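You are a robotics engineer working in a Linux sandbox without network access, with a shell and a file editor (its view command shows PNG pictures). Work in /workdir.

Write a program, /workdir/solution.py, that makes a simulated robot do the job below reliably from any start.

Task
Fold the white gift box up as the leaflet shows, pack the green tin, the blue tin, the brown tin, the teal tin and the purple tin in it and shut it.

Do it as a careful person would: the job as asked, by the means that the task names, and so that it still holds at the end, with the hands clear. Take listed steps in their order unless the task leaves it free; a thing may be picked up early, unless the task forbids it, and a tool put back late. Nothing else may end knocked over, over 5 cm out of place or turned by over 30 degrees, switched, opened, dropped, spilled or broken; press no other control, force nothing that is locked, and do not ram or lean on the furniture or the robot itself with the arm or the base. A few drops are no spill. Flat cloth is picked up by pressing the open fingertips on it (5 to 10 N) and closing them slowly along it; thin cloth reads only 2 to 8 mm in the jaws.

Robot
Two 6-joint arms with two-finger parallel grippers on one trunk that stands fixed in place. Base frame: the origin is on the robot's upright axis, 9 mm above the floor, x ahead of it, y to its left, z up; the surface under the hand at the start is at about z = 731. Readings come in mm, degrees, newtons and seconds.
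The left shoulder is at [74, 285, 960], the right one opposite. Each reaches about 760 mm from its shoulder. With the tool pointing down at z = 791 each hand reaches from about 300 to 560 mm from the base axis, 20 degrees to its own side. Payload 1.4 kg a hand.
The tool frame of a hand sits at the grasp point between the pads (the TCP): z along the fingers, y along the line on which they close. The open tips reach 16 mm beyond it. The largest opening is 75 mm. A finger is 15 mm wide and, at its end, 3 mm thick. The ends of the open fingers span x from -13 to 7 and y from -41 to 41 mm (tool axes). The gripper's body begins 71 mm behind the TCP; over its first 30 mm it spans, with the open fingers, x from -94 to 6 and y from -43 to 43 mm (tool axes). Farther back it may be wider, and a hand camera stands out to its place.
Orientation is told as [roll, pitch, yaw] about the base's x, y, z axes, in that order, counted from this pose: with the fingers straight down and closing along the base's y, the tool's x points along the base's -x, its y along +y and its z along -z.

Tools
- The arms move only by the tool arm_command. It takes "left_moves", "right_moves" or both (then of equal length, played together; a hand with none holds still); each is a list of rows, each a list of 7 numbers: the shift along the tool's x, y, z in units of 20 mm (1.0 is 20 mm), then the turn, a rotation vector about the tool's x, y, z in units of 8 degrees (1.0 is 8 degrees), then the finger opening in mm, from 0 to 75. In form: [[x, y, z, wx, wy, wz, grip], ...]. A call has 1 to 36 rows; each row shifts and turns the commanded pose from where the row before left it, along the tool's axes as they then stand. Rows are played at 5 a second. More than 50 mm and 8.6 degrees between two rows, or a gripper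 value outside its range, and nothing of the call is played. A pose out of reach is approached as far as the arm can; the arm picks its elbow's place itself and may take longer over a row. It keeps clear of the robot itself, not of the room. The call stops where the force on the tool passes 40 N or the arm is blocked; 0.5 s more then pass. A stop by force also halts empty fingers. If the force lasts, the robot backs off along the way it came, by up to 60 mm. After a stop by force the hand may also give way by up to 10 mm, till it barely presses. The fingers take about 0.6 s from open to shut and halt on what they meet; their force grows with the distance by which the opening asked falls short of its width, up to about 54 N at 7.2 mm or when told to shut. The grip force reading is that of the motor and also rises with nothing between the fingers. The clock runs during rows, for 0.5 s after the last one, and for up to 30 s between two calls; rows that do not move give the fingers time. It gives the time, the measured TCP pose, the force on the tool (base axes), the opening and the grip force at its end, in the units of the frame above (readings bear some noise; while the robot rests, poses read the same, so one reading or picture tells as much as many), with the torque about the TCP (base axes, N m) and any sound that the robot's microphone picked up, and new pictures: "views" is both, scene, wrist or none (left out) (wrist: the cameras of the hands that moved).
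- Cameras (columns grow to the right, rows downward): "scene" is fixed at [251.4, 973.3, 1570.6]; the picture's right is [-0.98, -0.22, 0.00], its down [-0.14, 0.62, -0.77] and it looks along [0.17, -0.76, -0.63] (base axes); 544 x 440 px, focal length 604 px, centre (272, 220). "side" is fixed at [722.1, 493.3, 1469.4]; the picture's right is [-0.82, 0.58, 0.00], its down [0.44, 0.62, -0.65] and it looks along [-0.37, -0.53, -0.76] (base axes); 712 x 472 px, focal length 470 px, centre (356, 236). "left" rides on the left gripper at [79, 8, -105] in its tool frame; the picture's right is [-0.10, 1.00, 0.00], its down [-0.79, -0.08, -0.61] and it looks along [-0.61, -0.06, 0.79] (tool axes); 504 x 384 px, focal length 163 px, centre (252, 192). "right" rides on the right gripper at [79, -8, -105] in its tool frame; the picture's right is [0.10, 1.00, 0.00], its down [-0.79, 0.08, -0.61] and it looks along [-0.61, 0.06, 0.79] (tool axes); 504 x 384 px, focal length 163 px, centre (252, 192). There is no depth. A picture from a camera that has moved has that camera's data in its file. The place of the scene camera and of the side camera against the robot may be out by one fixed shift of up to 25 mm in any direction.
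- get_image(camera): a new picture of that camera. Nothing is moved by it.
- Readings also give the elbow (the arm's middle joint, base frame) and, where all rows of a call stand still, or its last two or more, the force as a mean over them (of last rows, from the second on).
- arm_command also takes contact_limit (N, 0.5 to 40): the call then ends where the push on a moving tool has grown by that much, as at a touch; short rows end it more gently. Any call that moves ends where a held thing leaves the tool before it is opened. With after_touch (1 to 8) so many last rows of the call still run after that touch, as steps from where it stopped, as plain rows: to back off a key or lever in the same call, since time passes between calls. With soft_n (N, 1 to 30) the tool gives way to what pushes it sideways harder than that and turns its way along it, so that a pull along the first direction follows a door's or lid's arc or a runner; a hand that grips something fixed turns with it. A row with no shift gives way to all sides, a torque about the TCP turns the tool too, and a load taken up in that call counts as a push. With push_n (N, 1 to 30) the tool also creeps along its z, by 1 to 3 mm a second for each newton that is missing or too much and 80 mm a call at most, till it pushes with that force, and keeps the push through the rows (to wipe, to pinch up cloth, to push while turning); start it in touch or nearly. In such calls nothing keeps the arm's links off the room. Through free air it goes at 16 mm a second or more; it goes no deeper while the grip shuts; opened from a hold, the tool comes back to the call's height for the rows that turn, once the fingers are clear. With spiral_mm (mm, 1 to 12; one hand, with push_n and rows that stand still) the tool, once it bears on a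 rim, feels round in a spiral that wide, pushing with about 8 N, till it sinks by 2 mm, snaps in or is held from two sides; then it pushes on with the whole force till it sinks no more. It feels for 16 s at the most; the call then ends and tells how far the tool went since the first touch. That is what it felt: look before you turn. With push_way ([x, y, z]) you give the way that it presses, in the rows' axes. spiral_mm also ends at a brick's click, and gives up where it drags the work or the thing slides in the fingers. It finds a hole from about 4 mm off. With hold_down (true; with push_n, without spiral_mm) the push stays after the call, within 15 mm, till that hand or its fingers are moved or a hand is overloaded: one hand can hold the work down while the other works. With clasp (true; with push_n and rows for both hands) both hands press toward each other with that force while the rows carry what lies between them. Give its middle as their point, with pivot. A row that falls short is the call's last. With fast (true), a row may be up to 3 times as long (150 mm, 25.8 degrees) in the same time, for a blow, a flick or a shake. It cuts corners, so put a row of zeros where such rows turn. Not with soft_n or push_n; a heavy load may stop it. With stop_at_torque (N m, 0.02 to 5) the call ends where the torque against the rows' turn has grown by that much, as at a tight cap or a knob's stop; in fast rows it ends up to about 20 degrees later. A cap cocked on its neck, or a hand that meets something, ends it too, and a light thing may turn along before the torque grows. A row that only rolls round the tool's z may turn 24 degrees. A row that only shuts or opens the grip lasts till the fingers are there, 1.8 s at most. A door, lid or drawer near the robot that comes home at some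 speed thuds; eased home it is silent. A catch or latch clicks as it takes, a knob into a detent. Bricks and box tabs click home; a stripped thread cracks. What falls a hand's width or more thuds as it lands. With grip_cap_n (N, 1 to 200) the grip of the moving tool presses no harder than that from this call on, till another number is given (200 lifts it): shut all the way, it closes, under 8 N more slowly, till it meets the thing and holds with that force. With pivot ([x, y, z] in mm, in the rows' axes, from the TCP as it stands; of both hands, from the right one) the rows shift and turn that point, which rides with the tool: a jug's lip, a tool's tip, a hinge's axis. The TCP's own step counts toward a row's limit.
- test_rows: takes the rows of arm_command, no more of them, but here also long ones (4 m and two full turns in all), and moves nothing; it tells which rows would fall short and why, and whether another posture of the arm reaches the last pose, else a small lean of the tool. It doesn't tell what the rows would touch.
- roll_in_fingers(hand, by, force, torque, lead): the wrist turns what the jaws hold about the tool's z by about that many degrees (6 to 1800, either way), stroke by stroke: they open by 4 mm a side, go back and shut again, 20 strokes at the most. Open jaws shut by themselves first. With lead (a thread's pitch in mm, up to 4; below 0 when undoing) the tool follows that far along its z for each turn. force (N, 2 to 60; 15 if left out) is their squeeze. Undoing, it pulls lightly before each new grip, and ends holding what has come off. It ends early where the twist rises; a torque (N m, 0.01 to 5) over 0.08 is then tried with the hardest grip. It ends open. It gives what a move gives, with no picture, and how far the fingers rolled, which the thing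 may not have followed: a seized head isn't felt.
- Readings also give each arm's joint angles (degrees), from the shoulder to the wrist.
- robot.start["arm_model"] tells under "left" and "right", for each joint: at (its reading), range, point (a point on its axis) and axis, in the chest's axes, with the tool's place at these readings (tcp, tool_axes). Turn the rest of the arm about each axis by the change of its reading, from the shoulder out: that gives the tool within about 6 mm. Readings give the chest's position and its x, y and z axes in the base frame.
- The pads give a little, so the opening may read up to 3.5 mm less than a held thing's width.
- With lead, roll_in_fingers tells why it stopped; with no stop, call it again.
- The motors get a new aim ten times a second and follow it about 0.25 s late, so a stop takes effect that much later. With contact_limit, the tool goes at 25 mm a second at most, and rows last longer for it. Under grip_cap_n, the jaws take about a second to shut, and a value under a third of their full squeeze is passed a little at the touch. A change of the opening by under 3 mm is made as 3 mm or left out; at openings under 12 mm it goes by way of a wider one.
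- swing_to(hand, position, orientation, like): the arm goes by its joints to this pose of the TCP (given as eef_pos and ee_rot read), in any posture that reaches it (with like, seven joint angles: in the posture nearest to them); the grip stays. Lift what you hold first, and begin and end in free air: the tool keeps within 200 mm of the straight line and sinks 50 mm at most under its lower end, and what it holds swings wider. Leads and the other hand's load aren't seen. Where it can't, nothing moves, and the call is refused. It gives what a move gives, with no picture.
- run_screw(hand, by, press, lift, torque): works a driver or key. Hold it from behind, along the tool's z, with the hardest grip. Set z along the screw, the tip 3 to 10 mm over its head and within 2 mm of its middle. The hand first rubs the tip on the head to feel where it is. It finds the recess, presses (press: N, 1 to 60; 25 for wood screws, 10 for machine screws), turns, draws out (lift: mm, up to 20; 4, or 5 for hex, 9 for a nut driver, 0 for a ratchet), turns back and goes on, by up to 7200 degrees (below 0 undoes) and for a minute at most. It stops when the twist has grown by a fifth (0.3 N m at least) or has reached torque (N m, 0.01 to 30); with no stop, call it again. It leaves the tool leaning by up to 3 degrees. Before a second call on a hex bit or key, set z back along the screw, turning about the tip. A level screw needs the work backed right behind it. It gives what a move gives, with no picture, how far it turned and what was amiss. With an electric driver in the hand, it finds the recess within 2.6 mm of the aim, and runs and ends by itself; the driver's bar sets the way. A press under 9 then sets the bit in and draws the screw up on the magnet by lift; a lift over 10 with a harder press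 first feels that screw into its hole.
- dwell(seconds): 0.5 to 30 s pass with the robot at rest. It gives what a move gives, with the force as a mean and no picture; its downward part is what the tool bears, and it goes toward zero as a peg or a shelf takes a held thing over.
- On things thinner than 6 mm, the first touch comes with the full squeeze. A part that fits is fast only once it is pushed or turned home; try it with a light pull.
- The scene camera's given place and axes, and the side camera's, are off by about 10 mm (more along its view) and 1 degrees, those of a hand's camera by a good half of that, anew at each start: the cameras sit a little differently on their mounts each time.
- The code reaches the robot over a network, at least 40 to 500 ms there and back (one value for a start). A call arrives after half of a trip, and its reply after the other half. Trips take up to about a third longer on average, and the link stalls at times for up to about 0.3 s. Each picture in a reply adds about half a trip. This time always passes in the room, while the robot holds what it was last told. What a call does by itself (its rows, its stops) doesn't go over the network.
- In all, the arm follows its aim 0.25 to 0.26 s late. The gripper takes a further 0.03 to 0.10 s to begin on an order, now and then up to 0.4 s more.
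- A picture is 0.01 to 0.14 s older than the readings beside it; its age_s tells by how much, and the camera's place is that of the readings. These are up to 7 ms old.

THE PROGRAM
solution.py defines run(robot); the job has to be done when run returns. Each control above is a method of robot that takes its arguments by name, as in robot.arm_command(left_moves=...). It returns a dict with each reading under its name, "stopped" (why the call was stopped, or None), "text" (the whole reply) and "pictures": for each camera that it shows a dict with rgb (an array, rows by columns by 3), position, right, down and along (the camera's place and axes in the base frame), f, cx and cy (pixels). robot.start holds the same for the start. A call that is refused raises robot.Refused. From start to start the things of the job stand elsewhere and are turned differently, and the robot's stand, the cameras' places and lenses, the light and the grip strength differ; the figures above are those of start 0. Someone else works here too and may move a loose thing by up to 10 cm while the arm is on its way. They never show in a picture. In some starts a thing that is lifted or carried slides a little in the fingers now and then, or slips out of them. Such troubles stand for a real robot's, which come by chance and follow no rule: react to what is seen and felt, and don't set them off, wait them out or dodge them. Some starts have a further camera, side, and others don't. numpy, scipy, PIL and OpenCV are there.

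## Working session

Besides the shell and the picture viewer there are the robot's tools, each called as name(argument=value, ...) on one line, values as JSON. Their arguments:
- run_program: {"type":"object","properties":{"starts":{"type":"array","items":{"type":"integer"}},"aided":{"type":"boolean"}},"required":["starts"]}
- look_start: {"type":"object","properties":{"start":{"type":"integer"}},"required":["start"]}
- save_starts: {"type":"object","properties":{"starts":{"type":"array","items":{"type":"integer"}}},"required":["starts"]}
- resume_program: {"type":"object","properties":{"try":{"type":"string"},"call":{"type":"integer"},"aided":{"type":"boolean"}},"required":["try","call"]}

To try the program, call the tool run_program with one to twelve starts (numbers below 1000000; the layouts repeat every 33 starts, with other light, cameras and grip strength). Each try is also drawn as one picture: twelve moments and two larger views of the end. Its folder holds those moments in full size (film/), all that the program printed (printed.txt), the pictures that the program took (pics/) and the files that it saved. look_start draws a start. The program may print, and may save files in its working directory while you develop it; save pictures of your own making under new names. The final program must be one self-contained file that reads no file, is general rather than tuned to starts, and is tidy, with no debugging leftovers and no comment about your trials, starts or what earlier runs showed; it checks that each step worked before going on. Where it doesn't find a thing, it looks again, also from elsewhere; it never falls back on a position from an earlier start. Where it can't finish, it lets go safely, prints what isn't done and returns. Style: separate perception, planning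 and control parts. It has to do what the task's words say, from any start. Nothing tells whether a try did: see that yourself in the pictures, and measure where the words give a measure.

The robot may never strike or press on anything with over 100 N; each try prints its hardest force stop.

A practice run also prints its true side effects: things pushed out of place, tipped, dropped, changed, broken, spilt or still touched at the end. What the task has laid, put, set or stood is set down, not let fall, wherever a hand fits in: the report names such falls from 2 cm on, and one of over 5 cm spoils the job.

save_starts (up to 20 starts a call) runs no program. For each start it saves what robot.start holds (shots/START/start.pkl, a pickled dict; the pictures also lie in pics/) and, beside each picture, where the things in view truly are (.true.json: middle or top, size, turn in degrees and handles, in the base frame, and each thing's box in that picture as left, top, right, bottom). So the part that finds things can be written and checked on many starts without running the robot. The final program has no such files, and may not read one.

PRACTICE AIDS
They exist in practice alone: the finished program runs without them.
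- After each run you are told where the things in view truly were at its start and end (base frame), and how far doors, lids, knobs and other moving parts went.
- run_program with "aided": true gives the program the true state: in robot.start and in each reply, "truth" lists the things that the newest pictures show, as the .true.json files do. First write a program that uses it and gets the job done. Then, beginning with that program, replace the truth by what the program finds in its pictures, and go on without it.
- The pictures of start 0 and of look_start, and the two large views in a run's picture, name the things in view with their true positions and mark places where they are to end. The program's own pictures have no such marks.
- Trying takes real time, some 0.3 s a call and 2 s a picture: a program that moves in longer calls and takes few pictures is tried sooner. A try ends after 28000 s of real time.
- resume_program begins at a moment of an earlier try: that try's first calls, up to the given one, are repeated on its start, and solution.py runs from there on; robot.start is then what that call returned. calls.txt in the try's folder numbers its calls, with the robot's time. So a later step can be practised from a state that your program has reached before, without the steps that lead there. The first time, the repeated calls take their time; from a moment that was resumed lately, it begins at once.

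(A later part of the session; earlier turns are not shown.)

View /workdir/v/m.png

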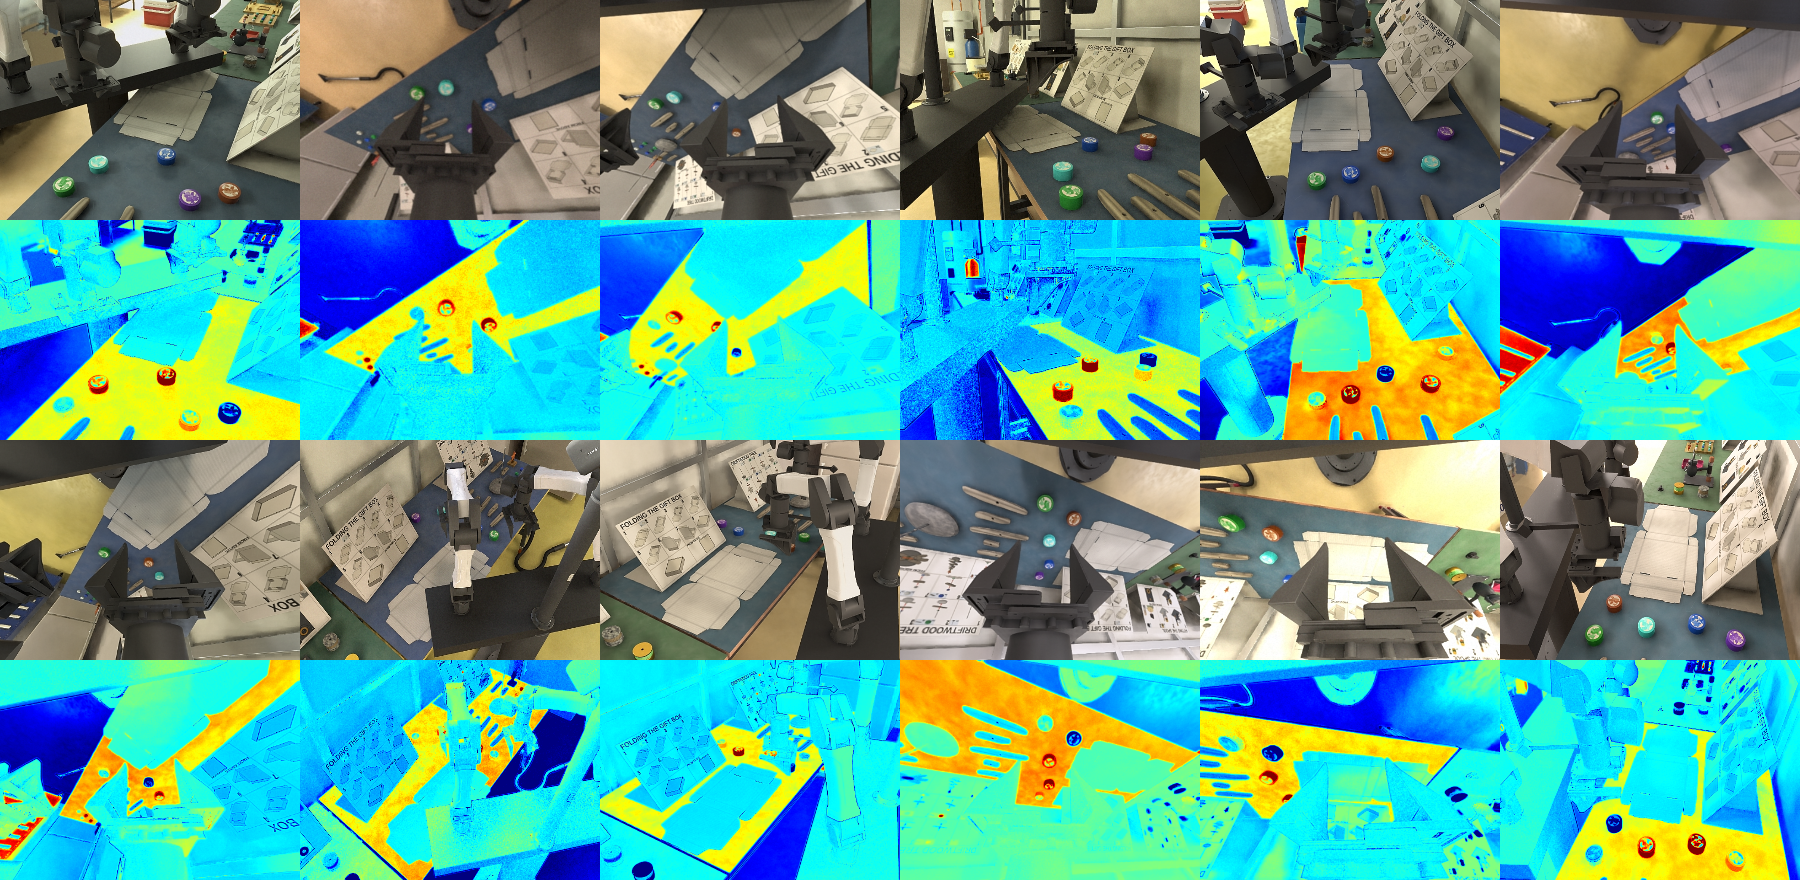

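```bash
cd /workdir && ls && wc -l src/*.py exp/lib*.py && cat mk.sh && cat src/a_geom.py src/b_arm.py
```

```text
crop.py
data
dev.py
dry.py
exp
last.sh
mk.sh
mont.py
ov.py
pics
runs
shots
show.sh
solution.py
src
start0
top.py
tr.py
v
   94 src/a_geom.py
  153 src/b_arm.py
   65 src/c_box.py
  389 src/d_see.py
  229 src/e_plan.py
  115 src/f_ctl.py
   57 exp/lib0.py
  132 exp/lib1.py
   79 exp/lib2.py
  283 exp/lib3.py
 1596 total
cd /workdir; cat src/[a-f]_*.py exp/lib1.py exp/lib3.py exp/$1.py > solution.py
import re
from types import SimpleNamespace

import cv2
import numpy as np
from scipy.spatial.transform import Rotation

HANDS = ("left", "right")
EX, EY, EZ = np.eye(3)


# ---------------------------------------------------------------------------
# Geometry
# ---------------------------------------------------------------------------

def vec(*values):
    return np.array(values, float)


def unit(v):
    v = np.asarray(v, float)
    return v / np.maximum(np.linalg.norm(v, axis=-1, keepdims=True), 1e-12)


def turn(axis, degrees):
    """Rotation matrix about an axis."""
    return Rotation.from_rotvec(unit(axis) * np.radians(degrees)).as_matrix()


def pose(rotation=None, position=(0, 0, 0)):
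    result = np.eye(4)
    if rotation is not None:
        result[:3, :3] = rotation
    result[:3, 3] = position
    return result


def twist(values):
    """Pose from a shift (mm) and a rotation vector (degrees)."""
    return pose(Rotation.from_rotvec(np.radians(values[3:])).as_matrix(), values[:3])


def inverse(frame):
    return pose(frame[:3, :3].T, -frame[:3, :3].T @ frame[:3, 3])


def apply(frame, points):
    return np.asarray(points, float) @ frame[:3, :3].T + frame[:3, 3]


def about(point, axis, degrees):
    """Rigid motion that turns about an axis through a point."""
    rotation = turn(axis, degrees)
    return pose(rotation, np.asarray(point, float) - rotation @ point)


def rotation_between(a, b):
    """Rotation vector (degrees, in a's axes) from pose a to pose b."""
    return np.degrees(Rotation.from_matrix(a[:3, :3].T @ b[:3, :3]).as_rotvec())


def blend(a, b, share):
    rotation = a[:3, :3] @ Rotation.from_rotvec(np.radians(rotation_between(a, b)) * share).as_matrix()
    return pose(rotation, a[:3, 3] + share * (b[:3, 3] - a[:3, 3]))


def heading(degrees):
    return vec(np.cos(np.radians(degrees)), np.sin(np.radians(degrees)), 0)


def azimuth(v):
    return float(np.degrees(np.arctan2(v[1], v[0])))


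def wrap(degrees):
    return (degrees + 180) % 360 - 180


def attitude(facing, pitch=0.0, roll=0.0):
    """Tool axes: fingers down and camera looking toward `facing`, then the
    fingers swung forward by `pitch` and to the hand's left by `roll`."""
    return turn(EZ, facing) @ turn(EX, roll) @ turn(EY, -pitch) @ np.diag([-1.0, 1, -1])


def tool_at(point, rotation, spot=(0, 0, 16)):
    """Tool pose that puts a spot of the hand (tool axes) on a point."""
    return pose(rotation, np.asarray(point, float) - rotation @ np.asarray(spot, float))


def steps_between(a, b, millimetres, degrees):
    """How many steps of at most that size lead from one pose to the other."""
    return int(max(1, np.ceil(np.linalg.norm(b[:3, 3] - a[:3, 3]) / millimetres),
                   np.ceil(np.linalg.norm(rotation_between(a, b)) / degrees)))


# ---------------------------------------------------------------------------
# Robot model
# ---------------------------------------------------------------------------

FINGER_END = 17.7
OPEN = 75.0


def finger_spot(side, gap, x=0.0, z=FINGER_END):
    """A point on the pad of the finger on the tool's +y (1) or -y (-1) side."""
    return vec(x, side * gap / 2, z)


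class ArmModel:
    """Closed-form kinematics and a hull of spheres for one arm."""

    JOINTS = [0, 1, 3, 4, 5, 6]
    STIFFNESS = np.radians([80, 80, 80, 10, 10, 10])
    FLEX = vec(0.18, 0.035, 0.06, 0.35, 0.45, 0.4)
    FRICTION = vec(0.15, 0.36, 0.24, 0.22, 0.2, 0.16)
    FINGER_HULL = np.array([
        (1, 1, 10, 5), (0, 2, 1, 7), (-1, 3, -12, 8), (-15, 3, -12, 7), (-1, 6, -27, 9),
        (-16, 6, -27, 9), (-30, 5, -27, 8), (-3, 9, -44, 12), (-24, 9, -44, 12), (-46, 8, -44, 11),
        (-4, 11, -60, 14), (-30, 11, -60, 14), (-55, 11, -58, 13), (-76, 10, -58, 18)], float)
    BODY_HULL = np.array(
        [(x, y, -76, 19) for x in (-12, -45, -78) for y in (-30, 0, 30)]
        + [(-44, 0, z, 32) for z in (-100, -125, -150, -175)] + [(-82, 0, -98, 18)], float)

    def __init__(self, name, start):
        model = start["arm_model"][name]
        at = np.array(model["at"])[self.JOINTS]
        points = np.array(model["point"])[self.JOINTS] + start["chest position"]
        axes = np.array(model["axis"])[self.JOINTS]
        tool = pose(Rotation.from_matrix(np.array(model["tool_axes"]).T).as_matrix(),
                    np.add(model["tcp"], start["chest position"]))
        self.limits = np.array(model["range"])[self.JOINTS]
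        self.mirror = np.sign(axes[0, 2])
        self.base = vec(*points[0, :2], points[1, 2])
        out = heading(self.mirror * at[0])
        forearm = points[3] - points[2]
        wrist = points[5] + axes[5] * ((points[4] - points[5]) @ axes[5])
        self.shoulder = (points[1] - self.base) @ out
        self.upper = np.linalg.norm(points[2] - points[1])
        self.fore = np.linalg.norm(forearm)
        self.crank = at[1] + at[2] - np.degrees(np.arctan2(forearm @ out, forearm[2]))
        self.link = np.linalg.norm(wrist - points[3])
        self.wrist = apply(inverse(tool), wrist)
        self.camera = inverse(tool_reading(start, name)) @ camera_pose(start["pictures"][name])

    @staticmethod
    def _pitched(out, degrees):
        a = np.radians(degrees)[..., None]
        return np.sin(a) * out + np.cos(a) * EZ

    def _plane(self, q1):
        a = np.radians(self.mirror * q1)
        return (np.stack([np.cos(a), np.sin(a), 0 * a], -1), np.stack([-np.sin(a), np.cos(a), 0 * a], -1))

    def chain(self, q):
        """Tool pose, and a point on and the direction of each joint's axis."""
        q = np.asarray(q, float)
        out, across = self._plane(q[..., 0])
        pitch = q[..., 1:4].sum(-1)
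        shoulder = self.base + self.shoulder * out
        elbow = shoulder + self.upper * self._pitched(out, q[..., 1])
        knuckle = elbow + self.fore * self._pitched(out, q[..., 1] + q[..., 2] - self.crank)
        along, back = self._pitched(out, pitch), self._pitched(out, pitch + 90)
        wrist = knuckle + self.link * along
        swing = np.radians(self.mirror * (q[..., 4] - 90))[..., None]
        spin = np.radians(self.mirror * q[..., 5])[..., None]
        z = np.cos(swing) * along - np.sin(swing) * across
        x = np.cos(spin) * back + np.sin(spin) * np.cross(z, back)
        tool = np.zeros(q.shape[:-1] + (4, 4))
        tool[..., :3, :3] = np.stack([x, np.cross(z, x), z], -1)
        tool[..., :3, 3] = wrist - tool[..., :3, :3] @ self.wrist
        tool[..., 3, 3] = 1
        points = np.stack([self.base + 0 * out, shoulder, elbow, knuckle, wrist, wrist], -2)
        axes = np.stack([self.mirror * EZ + 0 * out, across, across, across, self.mirror * back, self.mirror * z], -2)
        return tool, points, axes

    def solve(self, tool):
        """Joint angles for tool poses, and how far (mm or degrees) they stay within reach."""
        wrist = tool[..., :3, 3] + tool[..., :3, :3] @ self.wrist - self.base
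        q1 = self.mirror * np.degrees(np.arctan2(wrist[..., 1], wrist[..., 0]))
        out, across = self._plane(q1)
        x, z = tool[..., :3, 0], tool[..., :3, 2]
        q5 = 90 - self.mirror * np.degrees(np.arcsin(np.clip((z * across).sum(-1), -1, 1)))
        pitch = np.degrees(np.arctan2((z * out).sum(-1), z[..., 2])) % 360
        back = self._pitched(out, pitch + 90)
        q6 = self.mirror * np.degrees(np.arctan2((x * np.cross(z, back)).sum(-1), (x * back).sum(-1)))
        knuckle = wrist - self.link * self._pitched(out, pitch) - self.shoulder * out
        span = np.linalg.norm(knuckle, axis=-1)
        bend = np.arccos(np.clip((span ** 2 - self.upper ** 2 - self.fore ** 2) / (2 * self.upper * self.fore), -1, 1))
        q2 = np.degrees(np.arctan2((knuckle * out).sum(-1), knuckle[..., 2])
                        - np.arctan2(self.fore * np.sin(bend), self.upper + self.fore * np.cos(bend)))
        q3 = np.degrees(bend) + self.crank
        q = np.stack([q1, q2, q3, pitch - q2 - q3, q5, q6], -1)
        margin = np.minimum(q - self.limits[:, 0], self.limits[:, 1] - q).min(-1)
        return q, np.minimum(margin, self.upper + self.fore - span)

    def levers(self, q):
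        """Joint torques (N m) for each newton and each N m that the fingertips exert."""
        tool, points, axes = self.chain(q)
        tips = tool[..., None, :3, 3] + FINGER_END * tool[..., None, :3, 2]
        return np.cross(axes, tips - points) / 1000, axes

    def give(self, q, force, torque):
        """How far (degrees) the joints give way when the fingertips exert a force and a torque."""
        per_force, per_torque = self.levers(q)
        return (per_force @ force + per_torque @ torque) * (1 / self.STIFFNESS + self.FLEX)

    def weight_torques(self, q):
        tool, points, axes = self.chain(q)
        _, shoulder, elbow, knuckle, wrist, _ = np.moveaxis(points, -2, 0)
        masses = [(2, 1.4, (shoulder + elbow) / 2), (3, 1.0, (elbow + knuckle) / 2),
                  (4, 0.5, wrist - 45 * axes[..., 4, :]), (5, 1.0, tool[..., :3, :] @ (-42, 0, -115, 1))]
        return sum(np.cross(centre[..., None, :] - points, axes)[..., 2] * mass * 0.00981 * (np.arange(6) < joints)
                   for joints, mass, centre in masses)

    def hand_hull(self, gap):
        """Spheres (x, y, z, radius) in tool axes: fingers, body and camera."""
        finger = self.FINGER_HULL + (0, gap / 2, 0, 0)
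        lens = self.camera[:3, 3] - 12 * self.camera[:3, 2]
        rod = [(x, lens[1] / 2, lens[2], 9) for x in np.arange(-5, lens[0] - 15, 17)]
        return np.vstack([finger, finger * (1, -1, 1, 1), self.BODY_HULL, rod, [(*lens, 19)]])

    def hull(self, tool, gap):
        """Centres and radii of spheres around the hand (first) and the arm."""
        hand = self.hand_hull(gap)
        _, points, axes = self.chain(self.solve(tool)[0])
        shoulder, elbow, knuckle, wrist = (points[..., i, :] for i in (1, 2, 3, 4))
        ahead = unit(knuckle - elbow)
        lift = np.cross(ahead, axes[..., 1, :])
        motor = -self.mirror * axes[..., 4, :]
        arm = [(wrist + 66 * motor, 41), ((wrist + knuckle) / 2 + 25 * motor, 38),
               (knuckle, 54), (elbow, 55), (elbow + 40 * lift + 31 * ahead, 82)]
        arm += [(knuckle + t * (elbow + 58 * lift - knuckle), max(34, 19 + 45 * t)) for t in np.arange(1, 6) / 6]
        arm += [(shoulder + t * (elbow - shoulder), 44) for t in (0.2, 0.4, 0.6, 0.8)]
        centres = np.einsum("...ij,kj->...ki", tool[..., :3, :3], hand[:, :3]) + tool[..., None, :3, 3]
        return (np.concatenate([centres, np.stack([c for c, _ in arm], -2)], -2),
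                np.r_[hand[:, 3], [r for _, r in arm]])


def tool_reading(reply, name):
    rotation = Rotation.from_euler("xyz", reply[name + "_ee_rot"], degrees=True).as_matrix()
    return pose(rotation @ np.diag([-1.0, 1, -1]), reply[name + "_eef_pos"])


def camera_pose(picture):
    axes = np.column_stack([picture["right"], picture["down"], picture["along"]])
    return pose(Rotation.from_matrix(axes).as_matrix(), picture["position"])
```

```bash
cd /workdir && cat src/c_box.py src/d_see.py
```

```text
# ---------------------------------------------------------------------------
# Box model.  Box axes: origin on the bench under the middle of the floor,
# y from the front wall toward the lid, z up.
# ---------------------------------------------------------------------------

CARD = 3.0
HALF_WIDTH, HALF_DEPTH, WALL = 91.5, 96.5, 43.0
EAR_HINGE, LID_HINGE, FLAP_HINGE, WING_HINGE = 93.3, 139.5, 322.7, 87.7


class Panel:
    """A stiff piece of the blank. Its outline runs anticlockwise as it lies flat;
    the last edge (last corner to first) is the crease that joins it to its parent."""

    def __init__(self, parent, outline, free_edges):
        self.parent = parent
        self.outline = np.array([(x, y, CARD / 2) for x, y in outline])
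        self.free_edges = free_edges
        self.hinge = (self.outline[0] + self.outline[-1]) / 2
        self.axis = unit(self.outline[0] - self.outline[-1])

    def mirrored(self, parent):
        last = len(self.outline) - 2
        return Panel(parent, [(-x, y) for x, y, _ in self.outline[::-1]], [last - i for i in self.free_edges])


def both_halves(half):
    return half + [(-x, y) for x, y in half[::-1]]


def cut_blank():
    side = Panel("floor", [(91.5, -93.3), (135, -93.3), (135, 93.3), (91.5, 93.3)], [1])
    front_ear = Panel("side+", [(95.2, -93.3), (95.2, -149.3), (123, -149.3), (133.4, -129.5), (133.4, -93.3)], [0, 1, 2, 3])
    back_ear = Panel("side+", [(133.4, 93.3), (133.4, 124), (123.3, 144), (95.2, 144), (95.2, 93.3)], [0, 1, 2, 3])
    wing = Panel("lid", [(87.7, 145), (102, 152.5), (113, 165), (123.3, 184), (123.3, 304), (87.7, 319)], [0, 1, 2, 3, 4])
    return {
        "floor": Panel(None, both_halves([(91.5, -96.5), (91.5, 96.5)]), []),
        "side+": side, "side-": side.mirrored("floor"),
        "front ear+": front_ear, "front ear-": front_ear.mirrored("side-"),
        "back ear+": back_ear, "back ear-": back_ear.mirrored("side-"),
        "front": Panel("floor", both_halves([(-93.3, -96.5), (-93.3, -139.5)]), [0, 2]),
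        "rim": Panel("front", both_halves([(-89.5, -139.5), (-89.5, -146.3)]), [0, 2]),
        "inner": Panel("rim", both_halves([(-89.5, -146.3), (-87.3, -187), (-68, -187), (-66, -190.3), (-35, -190.3),
                                           (-33, -187)]), [0, 1, 3, 5, 7, 9, 10]),
        "back": Panel("floor", both_halves([(91.5, 96.5), (91.5, 139.5)]), [0, 2]),
        "lid": Panel("back", both_halves([(87.7, 139.5), (87.7, 322.7)]), []),
        "wing+": wing, "wing-": wing.mirrored("lid"),
        "flap": Panel("lid", both_halves([(83, 322.7), (71, 358)]), [0, 1, 2]),
    }


PANELS = cut_blank()
CREASES = [name for name in PANELS if name != "floor"]
SLOTS = [(-69, -32, -92.2, -87.8), (32, 69, -92.2, -87.8)]


def panel_frames(angles):
    """Where each panel of the flat blank has gone, given the crease angles."""
    frames = {"floor": np.eye(4)}
    for name in CREASES:
        panel = PANELS[name]
        frames[name] = frames[panel.parent] @ about(panel.hinge, panel.axis, angles.get(name, 0.0))
    return frames


# ---------------------------------------------------------------------------
# Perception
# ---------------------------------------------------------------------------

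class View:
    """One picture with its lens and the arm readings that go with it."""

    def __init__(self, name, picture, joints, gaps):
        self.name, self.joints, self.gaps = name, joints, gaps
        self.rgb = np.asarray(picture["rgb"], np.uint8)
        self.stated = camera_pose(picture)
        self.focal = picture["f"]
        self.centre = vec(picture["cx"], picture["cy"]) - 0.5
        self.grey = cv2.GaussianBlur(self.rgb.astype(np.float32) @ np.float32([0.55, 0.4, 0.05]), (0, 0), 0.7)
        self.slopes = np.dstack(np.gradient(np.log(self.grey + 15))[::-1])

    def edge_strength(self, pixels, normals, reach):
        """0 to 1: how plainly an edge with that normal runs within `reach` of each pixel."""
        if not len(pixels):
            return np.zeros(0)
        offsets = np.arange(-reach - 1, reach + 2)
        slopes = sample(self.slopes, pixels[:, None] + offsets[:, None] * normals[:, None])
        across = np.abs((slopes * normals[:, None]).sum(-1))
        along = np.abs((slopes * (normals[:, None, ::-1] * (1, -1))).sum(-1))
        plain = np.maximum(0, across - 2 * along) ** 2
        return (plain / (plain + 0.02 ** 2) * (1 - 0.5 * (offsets / (reach + 1)) ** 2)).max(1)

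    def project(self, points):
        return self.centre + self.focal * points[..., :2] / np.maximum(points[..., 2:], 1.0)

    def rays(self, pixels):
        flat = (np.asarray(pixels, float) - self.centre) / self.focal
        return np.concatenate([flat, np.ones_like(flat[..., :1])], -1)

    def shows(self, points, border=3):
        pixels = self.project(points)
        size = self.grey.shape[::-1]
        return (points[..., 2] > 15) & ((pixels > border) & (pixels < np.subtract(size, border + 1))).all(-1)

    def normal_rates(self, points, normals):
        """Pixels moved along each picture normal per mm that a point moves (camera axes)."""
        depth = points[:, 2:]
        return self.focal / depth * np.c_[normals, -(normals * points[:, :2] / depth).sum(1)]


def sample(image, pixels, how=cv2.INTER_LINEAR):
    pixels = np.clip(pixels, -1e4, 1e4).astype(np.float32)
    flat = pixels.reshape(len(pixels), -1, 2)
    values = cv2.remap(image, flat[..., 0], flat[..., 1], how, borderMode=cv2.BORDER_REPLICATE)
    return values.reshape(pixels.shape[:-1] + image.shape[2:])


def nearest_steps(grey, pixels, normals, spread, either_way):
    """Offset along each normal of the likeliest step from bright to dark, and its contrast."""
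    reach = int(min(30, np.ceil(2.5 * spread.max()))) + 2
    offsets = np.arange(-reach - 2, reach + 3)
    along = np.c_[-normals[:, 1], normals[:, 0]][:, None]
    line = pixels[:, None] + offsets[:, None] * normals[:, None]
    profile = sum(sample(grey, line + shift * along) for shift in (-1.5, 0, 1.5)) / 3
    drop = profile[:, :-2] - profile[:, 2:]
    drop = np.where(either_way[:, None], np.abs(drop), drop)
    before, here, after = drop[:, :-2], drop[:, 1:-1], drop[:, 2:]
    contrast = np.maximum(here, 0) / (np.maximum(profile[:, :-4], profile[:, 4:]) + 15)
    merit = np.sqrt(np.minimum(contrast, 0.3)) * np.exp(-0.5 * (offsets[2:-2] / (1.5 * spread[:, None] + 1)) ** 2)
    rows, best = np.arange(len(pixels)), np.argmax(merit * (here >= before) * (here >= after), 1)
    a, b, c = before[rows, best], here[rows, best], after[rows, best]
    return offsets[best + 2] + np.clip(0.5 * (a - c) / (a - 2 * b + c - 1e-6), -1, 1), contrast[rows, best]


def robust_step(rates, misses, weights, tolerance, prior_information, current):
    """One Gauss-Newton step that lets outliers fade; gives the step and the information."""
    step = np.zeros(len(current))
    for widen in (2.0, 1.4, 1.0, 1.0):
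        fade = 1 / (1 + ((misses - rates @ step) / (widen * tolerance)) ** 2) ** 2
        weighted = rates.T * (weights * fade)
        information = weighted @ rates + prior_information
        step = np.linalg.solve(information, weighted @ misses - prior_information @ current)
    return step, information


class BoxEdges:
    """Points along the cut edges and creases of the blank, and which of them a camera sees."""

    SPACING, GRID, CORNER = 5.0, 2.0, vec(-140, -195)

    def __init__(self):
        self.names = list(PANELS)
        rows = []
        for index, panel in enumerate(PANELS.values()):
            for edge in panel.free_edges:
                rows += self._along(panel.outline[edge], panel.outline[edge + 1], index, False)
            if panel.parent:
                rows += self._along(panel.outline[-1], panel.outline[0], index, True)
        for x0, x1, y0, y1 in SLOTS:
            rows += self._along(vec(x1 - 2, y0, CARD / 2), vec(x0 + 2, y0, CARD / 2), 0, False)
            rows += self._along(vec(x0 + 2, y1, CARD / 2), vec(x1 - 2, y1, CARD / 2), 0, False)
        self.points, self.outward, self.panel, self.crease = (np.array(column) for column in zip(*rows))
        self.parent = np.array([self.names.index(p.parent or "floor") for p in PANELS.values()])
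        self.carries = np.eye(len(self.names), dtype=bool)
        for index in range(1, len(self.names)):
            self.carries[index] |= self.carries[self.parent[index]]
        self.labels = np.full((int(560 * self.GRID), int(280 * self.GRID)), 255, np.uint8)
        for index, panel in enumerate(PANELS.values()):
            cv2.fillPoly(self.labels, [self._cells(panel.outline)], index)
        for x0, x1, y0, y1 in SLOTS:
            cv2.fillPoly(self.labels, [self._cells(np.array([(x0, y0), (x1, y0), (x1, y1), (x0, y1)]))], 255)

    def _along(self, a, b, index, crease):
        count = max(1, round(np.linalg.norm(b - a) / self.SPACING))
        return [(a + (k + 0.5) / count * (b - a), np.cross(unit(b - a), EZ), index, crease) for k in range(count)]

    def _cells(self, points):
        cells = np.round((points[..., :2] - self.CORNER) * self.GRID)
        return np.clip(cells, 0, np.subtract(self.labels.shape[::-1], 1)).astype(np.int32)

    def hits(self, frames, eye, points):
        """For each panel and ray from the eye through a point: how far behind the point they meet."""
        rays = unit(points - eye)
        origins = np.einsum("pji,pj->pi", frames[:, :3, :3], eye - frames[:, :3, 3])
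        local = rays @ frames[:, :3, :3]
        depth = (CARD / 2 - origins[:, 2:]) / np.where(np.abs(local[..., 2]) < 1e-6, 1e-6, local[..., 2])
        cells = self._cells(origins[:, None] + depth[..., None] * local)
        met = (self.labels[cells[..., 1], cells[..., 0]] == np.arange(len(frames))[:, None]) & (depth > 0)
        return np.where(met, depth - np.linalg.norm(points - eye, axis=1), np.inf)

    def visible(self, frames, eye, chosen=slice(None)):
        """Index, place and outward direction of the points in sight; the card's half thickness
        as a vector where its cut face shows; and whether more card lies behind them."""
        index = np.arange(len(self.points))[chosen]
        panel, crease = self.panel[index], self.crease[index]
        own, parent = frames[panel], frames[self.parent[panel]]
        points = np.einsum("nij,nj->ni", own[:, :3, :3], self.points[index]) + own[:, :3, 3]
        outward = np.einsum("nij,nj->ni", own[:, :3, :3], self.outward[index])
        face, parent_face = own[:, :3, 2], parent[:, :3, 2]
        to_eye = unit(eye - points)
        facing, parent_facing = (face * to_eye).sum(1), (parent_face * to_eye).sum(1)
        aside = unit(np.cross(np.cross(face, outward), to_eye))
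        aside *= np.sign((aside * outward).sum(1))[:, None]
        cut_shows = ((outward * to_eye).sum(1) > 0) & ~crease
        ridge = crease & (facing * parent_facing < 0)
        near = np.sign(facing)[:, None] * face * CARD / 2
        bend = (face * parent_face).sum(1)
        corner = (near + np.sign(parent_facing)[:, None] * parent_face * CARD / 2) / np.maximum(1 + bend, 0.7)[:, None]
        points = points + np.where(ridge[:, None], aside * CARD * 0.43,
                                   np.where(crease[:, None], corner, near * ~cut_shows[:, None]))
        depth = self.hits(frames, eye, points + aside * np.where(cut_shows, 2.5, 1.2)[:, None])
        columns = np.arange(len(index))
        depth[panel, columns] = np.inf
        depth[self.parent[panel[crease]], columns[crease]] = np.inf
        depth = depth.min(0)
        keep = (depth > np.where(crease, -1, 4)) & ~(crease & (bend > 0.9))
        on_card = np.isfinite(depth) | (crease & ~ridge)
        return index[keep], points[keep], aside[keep], (near * cut_shows[:, None])[keep], on_card[keep]


class Estimator:
    """A Kalman filter over the box's place and creases and the errors of the arms and cameras,
    fed by the edges of the box in the pictures."""

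    PLAY = vec(0.2, 0.15, 0.25, 0.6, 0.5, 0.4)
    ROCK = vec(0.3, 0.15, 0.15)
    FINGER_OUTLINE = np.array([(7.1, 23.4, -57), (7, 21.6, -49.2), (6.6, 6.4, -12), (6.3, 1.8, 14.6),
                               (6.3, 0, 14.6), (-7.6, 0, 14.6), (-17.6, 0, 4), (-39.4, 0, -30)])

    def __init__(self, arms):
        self.arms, self.edges = arms, BoxEdges()
        self.blocks, means, spreads = {}, [], []
        parts = [("place", np.zeros(4), np.ones(4)), ("rock", np.zeros(3), self.ROCK),
                 ("angles", np.zeros(len(CREASES)), np.full(len(CREASES), 0.05))]
        for name in HANDS:
            parts += [((name, "offset"), np.zeros(6), vec(1.3, 0.8, 0.9, 2.3, 2.3, 1.5)),
                      ((name, "sag"), vec(0, 0.03, 0.15, 0.3, 0.3, 0), vec(0.01, 0.06, 0.15, 0.3, 0.4, 0.01)),
                      ((name, "play"), np.zeros(6), self.PLAY),
                      ((name, "slack"), np.zeros(3), np.full(3, 2.0)),
                      ((name, "mount"), np.zeros(6), vec(3, 3, 6, 0.45, 0.45, 0.45))]
        parts += [((name, "mount"), np.zeros(6), vec(13, 13, 18, 0.8, 0.8, 0.8)) for name in ("scene", "side")]
        for key, mean, spread in parts:
            self.blocks[key] = np.arange(len(means), len(means) + len(mean))
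            means += list(mean)
            spreads += list(spread)
        self.state, self.covariance = np.array(means), np.diag(np.square(spreads))
        self.clutter = np.zeros((0, 4))

    def part(self, key, state=None):
        return (self.state if state is None else state)[self.blocks[key]]

    def reset(self, indices, values, spreads):
        self.covariance[indices, :] = self.covariance[:, indices] = 0
        self.covariance[indices, indices] = np.square(spreads)
        self.state[indices] = values

    def box(self, state=None):
        """The box's axes as it lies flat on the bench."""
        x, y, z, yaw = self.part("place", state)
        return pose(turn(EZ, yaw), (x, y, z))

    def angles(self):
        return dict(zip(CREASES, self.part("angles")))

    def angle_spread(self, name):
        index = self.blocks["angles"][CREASES.index(name)]
        return np.sqrt(self.covariance[index, index])

    def expect_angle(self, name, degrees, spread):
        self.reset(self.blocks["angles"][CREASES.index(name)], degrees, spread)

    def expect_shift(self, millimetres, degrees, box=None):
        indices = self.blocks["place"][[0, 1, 3]]
        self.covariance[indices, indices] += np.square([millimetres, millimetres, degrees])
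        if box is not None:
            self.state[indices] = box[0, 3], box[1, 3], azimuth(box[:3, 0])

    def arm_moved(self, name, joint_travel):
        indices = self.blocks[name, "play"]
        kept = 0.9 * np.exp(-joint_travel / 40)
        self.state[indices] *= kept
        self.covariance[indices, :] *= kept
        self.covariance[:, indices] *= kept
        self.covariance[indices, indices] += (1 - kept ** 2) * self.PLAY ** 2

    def joint_error(self, name, joints, state=None):
        return (self.part((name, "offset"), state) + self.part((name, "play"), state)
                + self.part((name, "sag"), state) * self.arms[name].weight_torques(joints))

    def tool(self, name, joints, state=None):
        """Where a tool truly is at these joint readings."""
        tool = self.arms[name].chain(joints + self.joint_error(name, joints, state))[0]
        return tool @ pose(None, self.part((name, "slack"), state))

    def readings_for(self, name, tool):
        """The joint readings at which a tool truly stands at this pose."""
        joints = self.arms[name].solve(tool @ pose(None, -self.part((name, "slack"))))[0]
        return joints - self.joint_error(name, joints)

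    def mount(self, name, state=None):
        return self.arms[name].camera @ twist(self.part((name, "mount"), state))

    def camera(self, view, state=None):
        if view.name in HANDS:
            return self.tool(view.name, view.joints[view.name], state) @ self.mount(view.name, state)
        return view.stated @ twist(self.part((view.name, "mount"), state))

    def _camera_in_box(self, view, state=None):
        return inverse(self.box(state) @ twist(np.r_[0, 0, self.part("rock", state), 0])) @ self.camera(view, state)

    def hidden(self, view):
        """Mask of the pixels that the robot or a tin covers."""
        mask = np.zeros(view.grey.shape, np.uint8)
        to_camera = inverse(self.camera(view))
        spheres = [self.clutter]
        for name in HANDS:
            if name == view.name:
                mask |= self._own_hand(view)
            else:
                centres, radii = self.arms[name].hull(self.tool(name, view.joints[name]), view.gaps[name])
                spheres.append(np.c_[centres, radii + 5])
        spheres = np.vstack(spheres)
        centres = apply(to_camera, spheres[:, :3])
        rows, columns = mask.shape
        rays = unit(view.rays(np.stack(np.meshgrid(np.arange(2, columns, 4), np.arange(2, rows, 4)), -1)))
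        grazing = np.sqrt(np.maximum((centres ** 2).sum(1) - spheres[:, 3] ** 2, 1))
        covered = (rays @ centres.T > grazing).any(-1).astype(np.uint8)
        return mask | cv2.resize(covered, (columns, rows), interpolation=cv2.INTER_NEAREST)

    def _own_hand(self, view):
        mask = np.zeros(view.grey.shape, np.uint8)
        opening = (0, view.gaps[view.name] / 2, 0)
        tip = np.array([(7, 0, 16), (-8, 0, 16), (7, 2, 16), (7, 7, -12), (7, 0, -12), (-30, 0, -12)]) + opening
        root = np.array([(7, 7, -12), (-30, 0, -12), (7, 23, -49), (7, 25, -62), (7, 0, -62),
                         (-85, 0, -52), (-85, 24, -66)]) + opening
        body = np.array([(x, y, z) for x in (7, -94) for y in (-45, 45) for z in (-58, -85)]
                        + [(-15, y, -150) for y in (-30, 30)])
        for piece in (tip, root, tip * (1, -1, 1), root * (1, -1, 1), body):
            pixels = view.project(apply(inverse(self.mount(view.name)), piece))
            cv2.fillConvexPoly(mask, cv2.convexHull(pixels.astype(np.int32)), 1)
        return cv2.dilate(mask, np.ones((9, 9), np.uint8))

    def see_fingers(self, view):
        """Find how a hand's camera sits on its mount from the outline of its fingers."""
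        points, along = [], []
        for edge, count in enumerate((5, 12, 12, 2, 0, 6, 8)):
            a, b = self.FINGER_OUTLINE[edge:edge + 2] + (0, view.gaps[view.name] / 2, 0)
            points += [a + (k + 0.5) / count * (b - a) for k in range(count)]
            along += [unit(b - a)] * count
        points = np.vstack([points, np.multiply(points, (1, -1, 1))])
        along = np.vstack([along, np.multiply(along, (-1, 1, -1))])
        indices = self.blocks[view.name, "mount"]
        prior = self.covariance[np.ix_(indices, indices)] + np.diag(np.square([0.2, 0.2, 0.4, 0.03, 0.03, 0.1]))
        change = np.zeros(6)
        for spread in (6, 4, 3, 2, 1.2, 0.8, 0.6):
            to_camera = inverse(self.mount(view.name) @ twist(change))
            local = apply(to_camera, points)
            pixels = view.project(local)
            normals = unit(view.project(apply(to_camera, points + 0.1 * along)) - pixels)[:, ::-1] * (1, -1)
            misses, contrast = nearest_steps(view.grey, pixels, normals, np.full(len(pixels), spread),
                                             np.zeros(len(pixels), bool))
            rate = view.normal_rates(local, normals)
            step, information = robust_step(-np.c_[rate, np.radians(np.cross(local, rate))], misses,
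                                            (contrast > 0.08) / spread ** 2, spread, np.linalg.inv(prior), change)
            change += step
        quality = np.mean((np.abs(misses) < 1) & (contrast > 0.08))
        if quality > 0.6:
            self._absorb(np.eye(len(self.state))[indices], prior, change, information)
        return quality

    def _absorb(self, rates, prior, change, information):
        gain = self.covariance @ rates.T @ np.linalg.inv(prior)
        self.state += gain @ change
        self.covariance -= gain @ (prior - np.linalg.inv(information)) @ gain.T
        self.covariance = (self.covariance + self.covariance.T) / 2

    def _view_rates(self, view, camera):
        """How the camera's pose against the box, and the creases, follow from the state."""
        rates = np.zeros((6 + len(CREASES), len(self.state)))
        rates[6:, self.blocks["angles"]] = np.eye(len(CREASES))
        for key, indices in self.blocks.items():
            if key in ("place", "rock") or key[0] == view.name:
                for index in indices:
                    state = self.state.copy()
                    state[index] += 0.01
                    moved = self._camera_in_box(view, state)
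                    rates[:6, index] = np.r_[apply(inverse(camera), moved[:3, 3]), rotation_between(camera, moved)] / 0.01
        return rates

    def _outline(self, view, hidden, camera, angles, chosen=slice(None)):
        """The box's edge points in a picture, as the model has them."""
        frames = np.array(list(panel_frames(dict(zip(CREASES, angles))).values()))
        index, points, aside, thickness, on_card = self.edges.visible(frames, camera[:3, 3], chosen)
        to_camera = inverse(camera)
        keep = view.shows(apply(to_camera, points))
        cells = np.round(view.project(apply(to_camera, points[keep]))).astype(int)
        keep[keep] = hidden[cells[:, 1], cells[:, 0]] == 0
        local = apply(to_camera, points[keep])
        normals = unit((aside[keep] @ camera[:3, :3])[:, :2])
        rate = view.normal_rates(local, normals)
        return SimpleNamespace(frames=frames, panel=self.edges.panel[index[keep]], points=points[keep], local=local,
                               pixels=view.project(local), normals=normals, rate=rate, on_card=on_card[keep],
                               crease=self.edges.crease[index[keep]],
                               band=np.abs((rate * (thickness[keep] @ camera[:3, :3])).sum(1)))

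    def _outline_rates(self, outline, camera):
        columns = [-outline.rate, -np.radians(np.cross(outline.local, outline.rate))]
        rate = outline.rate @ camera[:3, :3].T
        for index, name in enumerate(CREASES, 1):
            frame, panel = outline.frames[index], PANELS[name]
            motion = np.cross(frame[:3, :3] @ panel.axis, outline.points - apply(frame, panel.hinge))
            columns.append(np.radians((motion * rate).sum(1)) * self.edges.carries[outline.panel, index])
        return np.column_stack(columns)

    def rate_angles(self, view, trials):
        """How well a picture bears out each trial, a dict of angles for some of the creases."""
        hidden, camera, angles = self.hidden(view), self._camera_in_box(view), self.angles()
        moving = [self.edges.names.index(name) for name in trials[0]]
        chosen = self.edges.carries[self.edges.panel][:, moving].any(1)
        scores = []
        for trial in trials:
            outline = self._outline(view, hidden, camera, {**angles, **trial}.values(), chosen)
            strength = view.edge_strength(outline.pixels, outline.normals, 2)
            scores.append(np.sum((strength - 0.4) * np.where(outline.crease, 0.4, 1)))
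        return np.array(scores)

    def see_box(self, view):
        """Fit the box to a picture and take the result in; gives the share of edges that fit."""
        hidden, start = self.hidden(view), self._camera_in_box(view)
        rates = self._view_rates(view, start)
        noise = np.r_[0.4, 0.4, 0.6, 0.1, 0.1, 0.1, np.minimum(1.0, [self.angle_spread(n) for n in CREASES])]
        prior = rates @ self.covariance @ rates.T + np.diag(noise ** 2)
        change = np.zeros(len(prior))
        for narrowing in (1.0, 0.7, 0.45, 0.28, 0.15, 0.07, 0.03, 0.0):
            camera = start @ twist(change[:6])
            outline = self._outline(view, hidden, camera, self.part("angles") + change[6:])
            if len(outline.pixels) < 25:
                return 0.0
            slopes = self._outline_rates(outline, camera)
            spread = np.minimum(narrowing * np.sqrt(((slopes @ prior) * slopes).sum(1)), 14) + 0.6 + 0.4 * outline.band
            misses, contrast = nearest_steps(view.grey, outline.pixels, outline.normals, spread, outline.on_card)
            misses -= 0.6 * np.clip(misses, -outline.band, outline.band)
            trust = np.clip(contrast / np.where(outline.on_card, 0.06, 0.12) - 0.3, 0, 1) / (1 + outline.on_card)
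            step, information = robust_step(slopes, misses, 0.5 * trust / spread ** 2, spread,
                                            np.linalg.inv(prior), change)
            change += step
        fits = (np.abs(misses) < 1.2 + 0.4 * outline.band) & (trust > 0.1)
        quality = np.average(fits, weights=np.where(outline.on_card, 0.2, 1))
        self.last = (view, hidden, outline, fits)  # DEV
        if quality > 0.45:
            self._absorb(rates, prior, change, information)
        return quality
```

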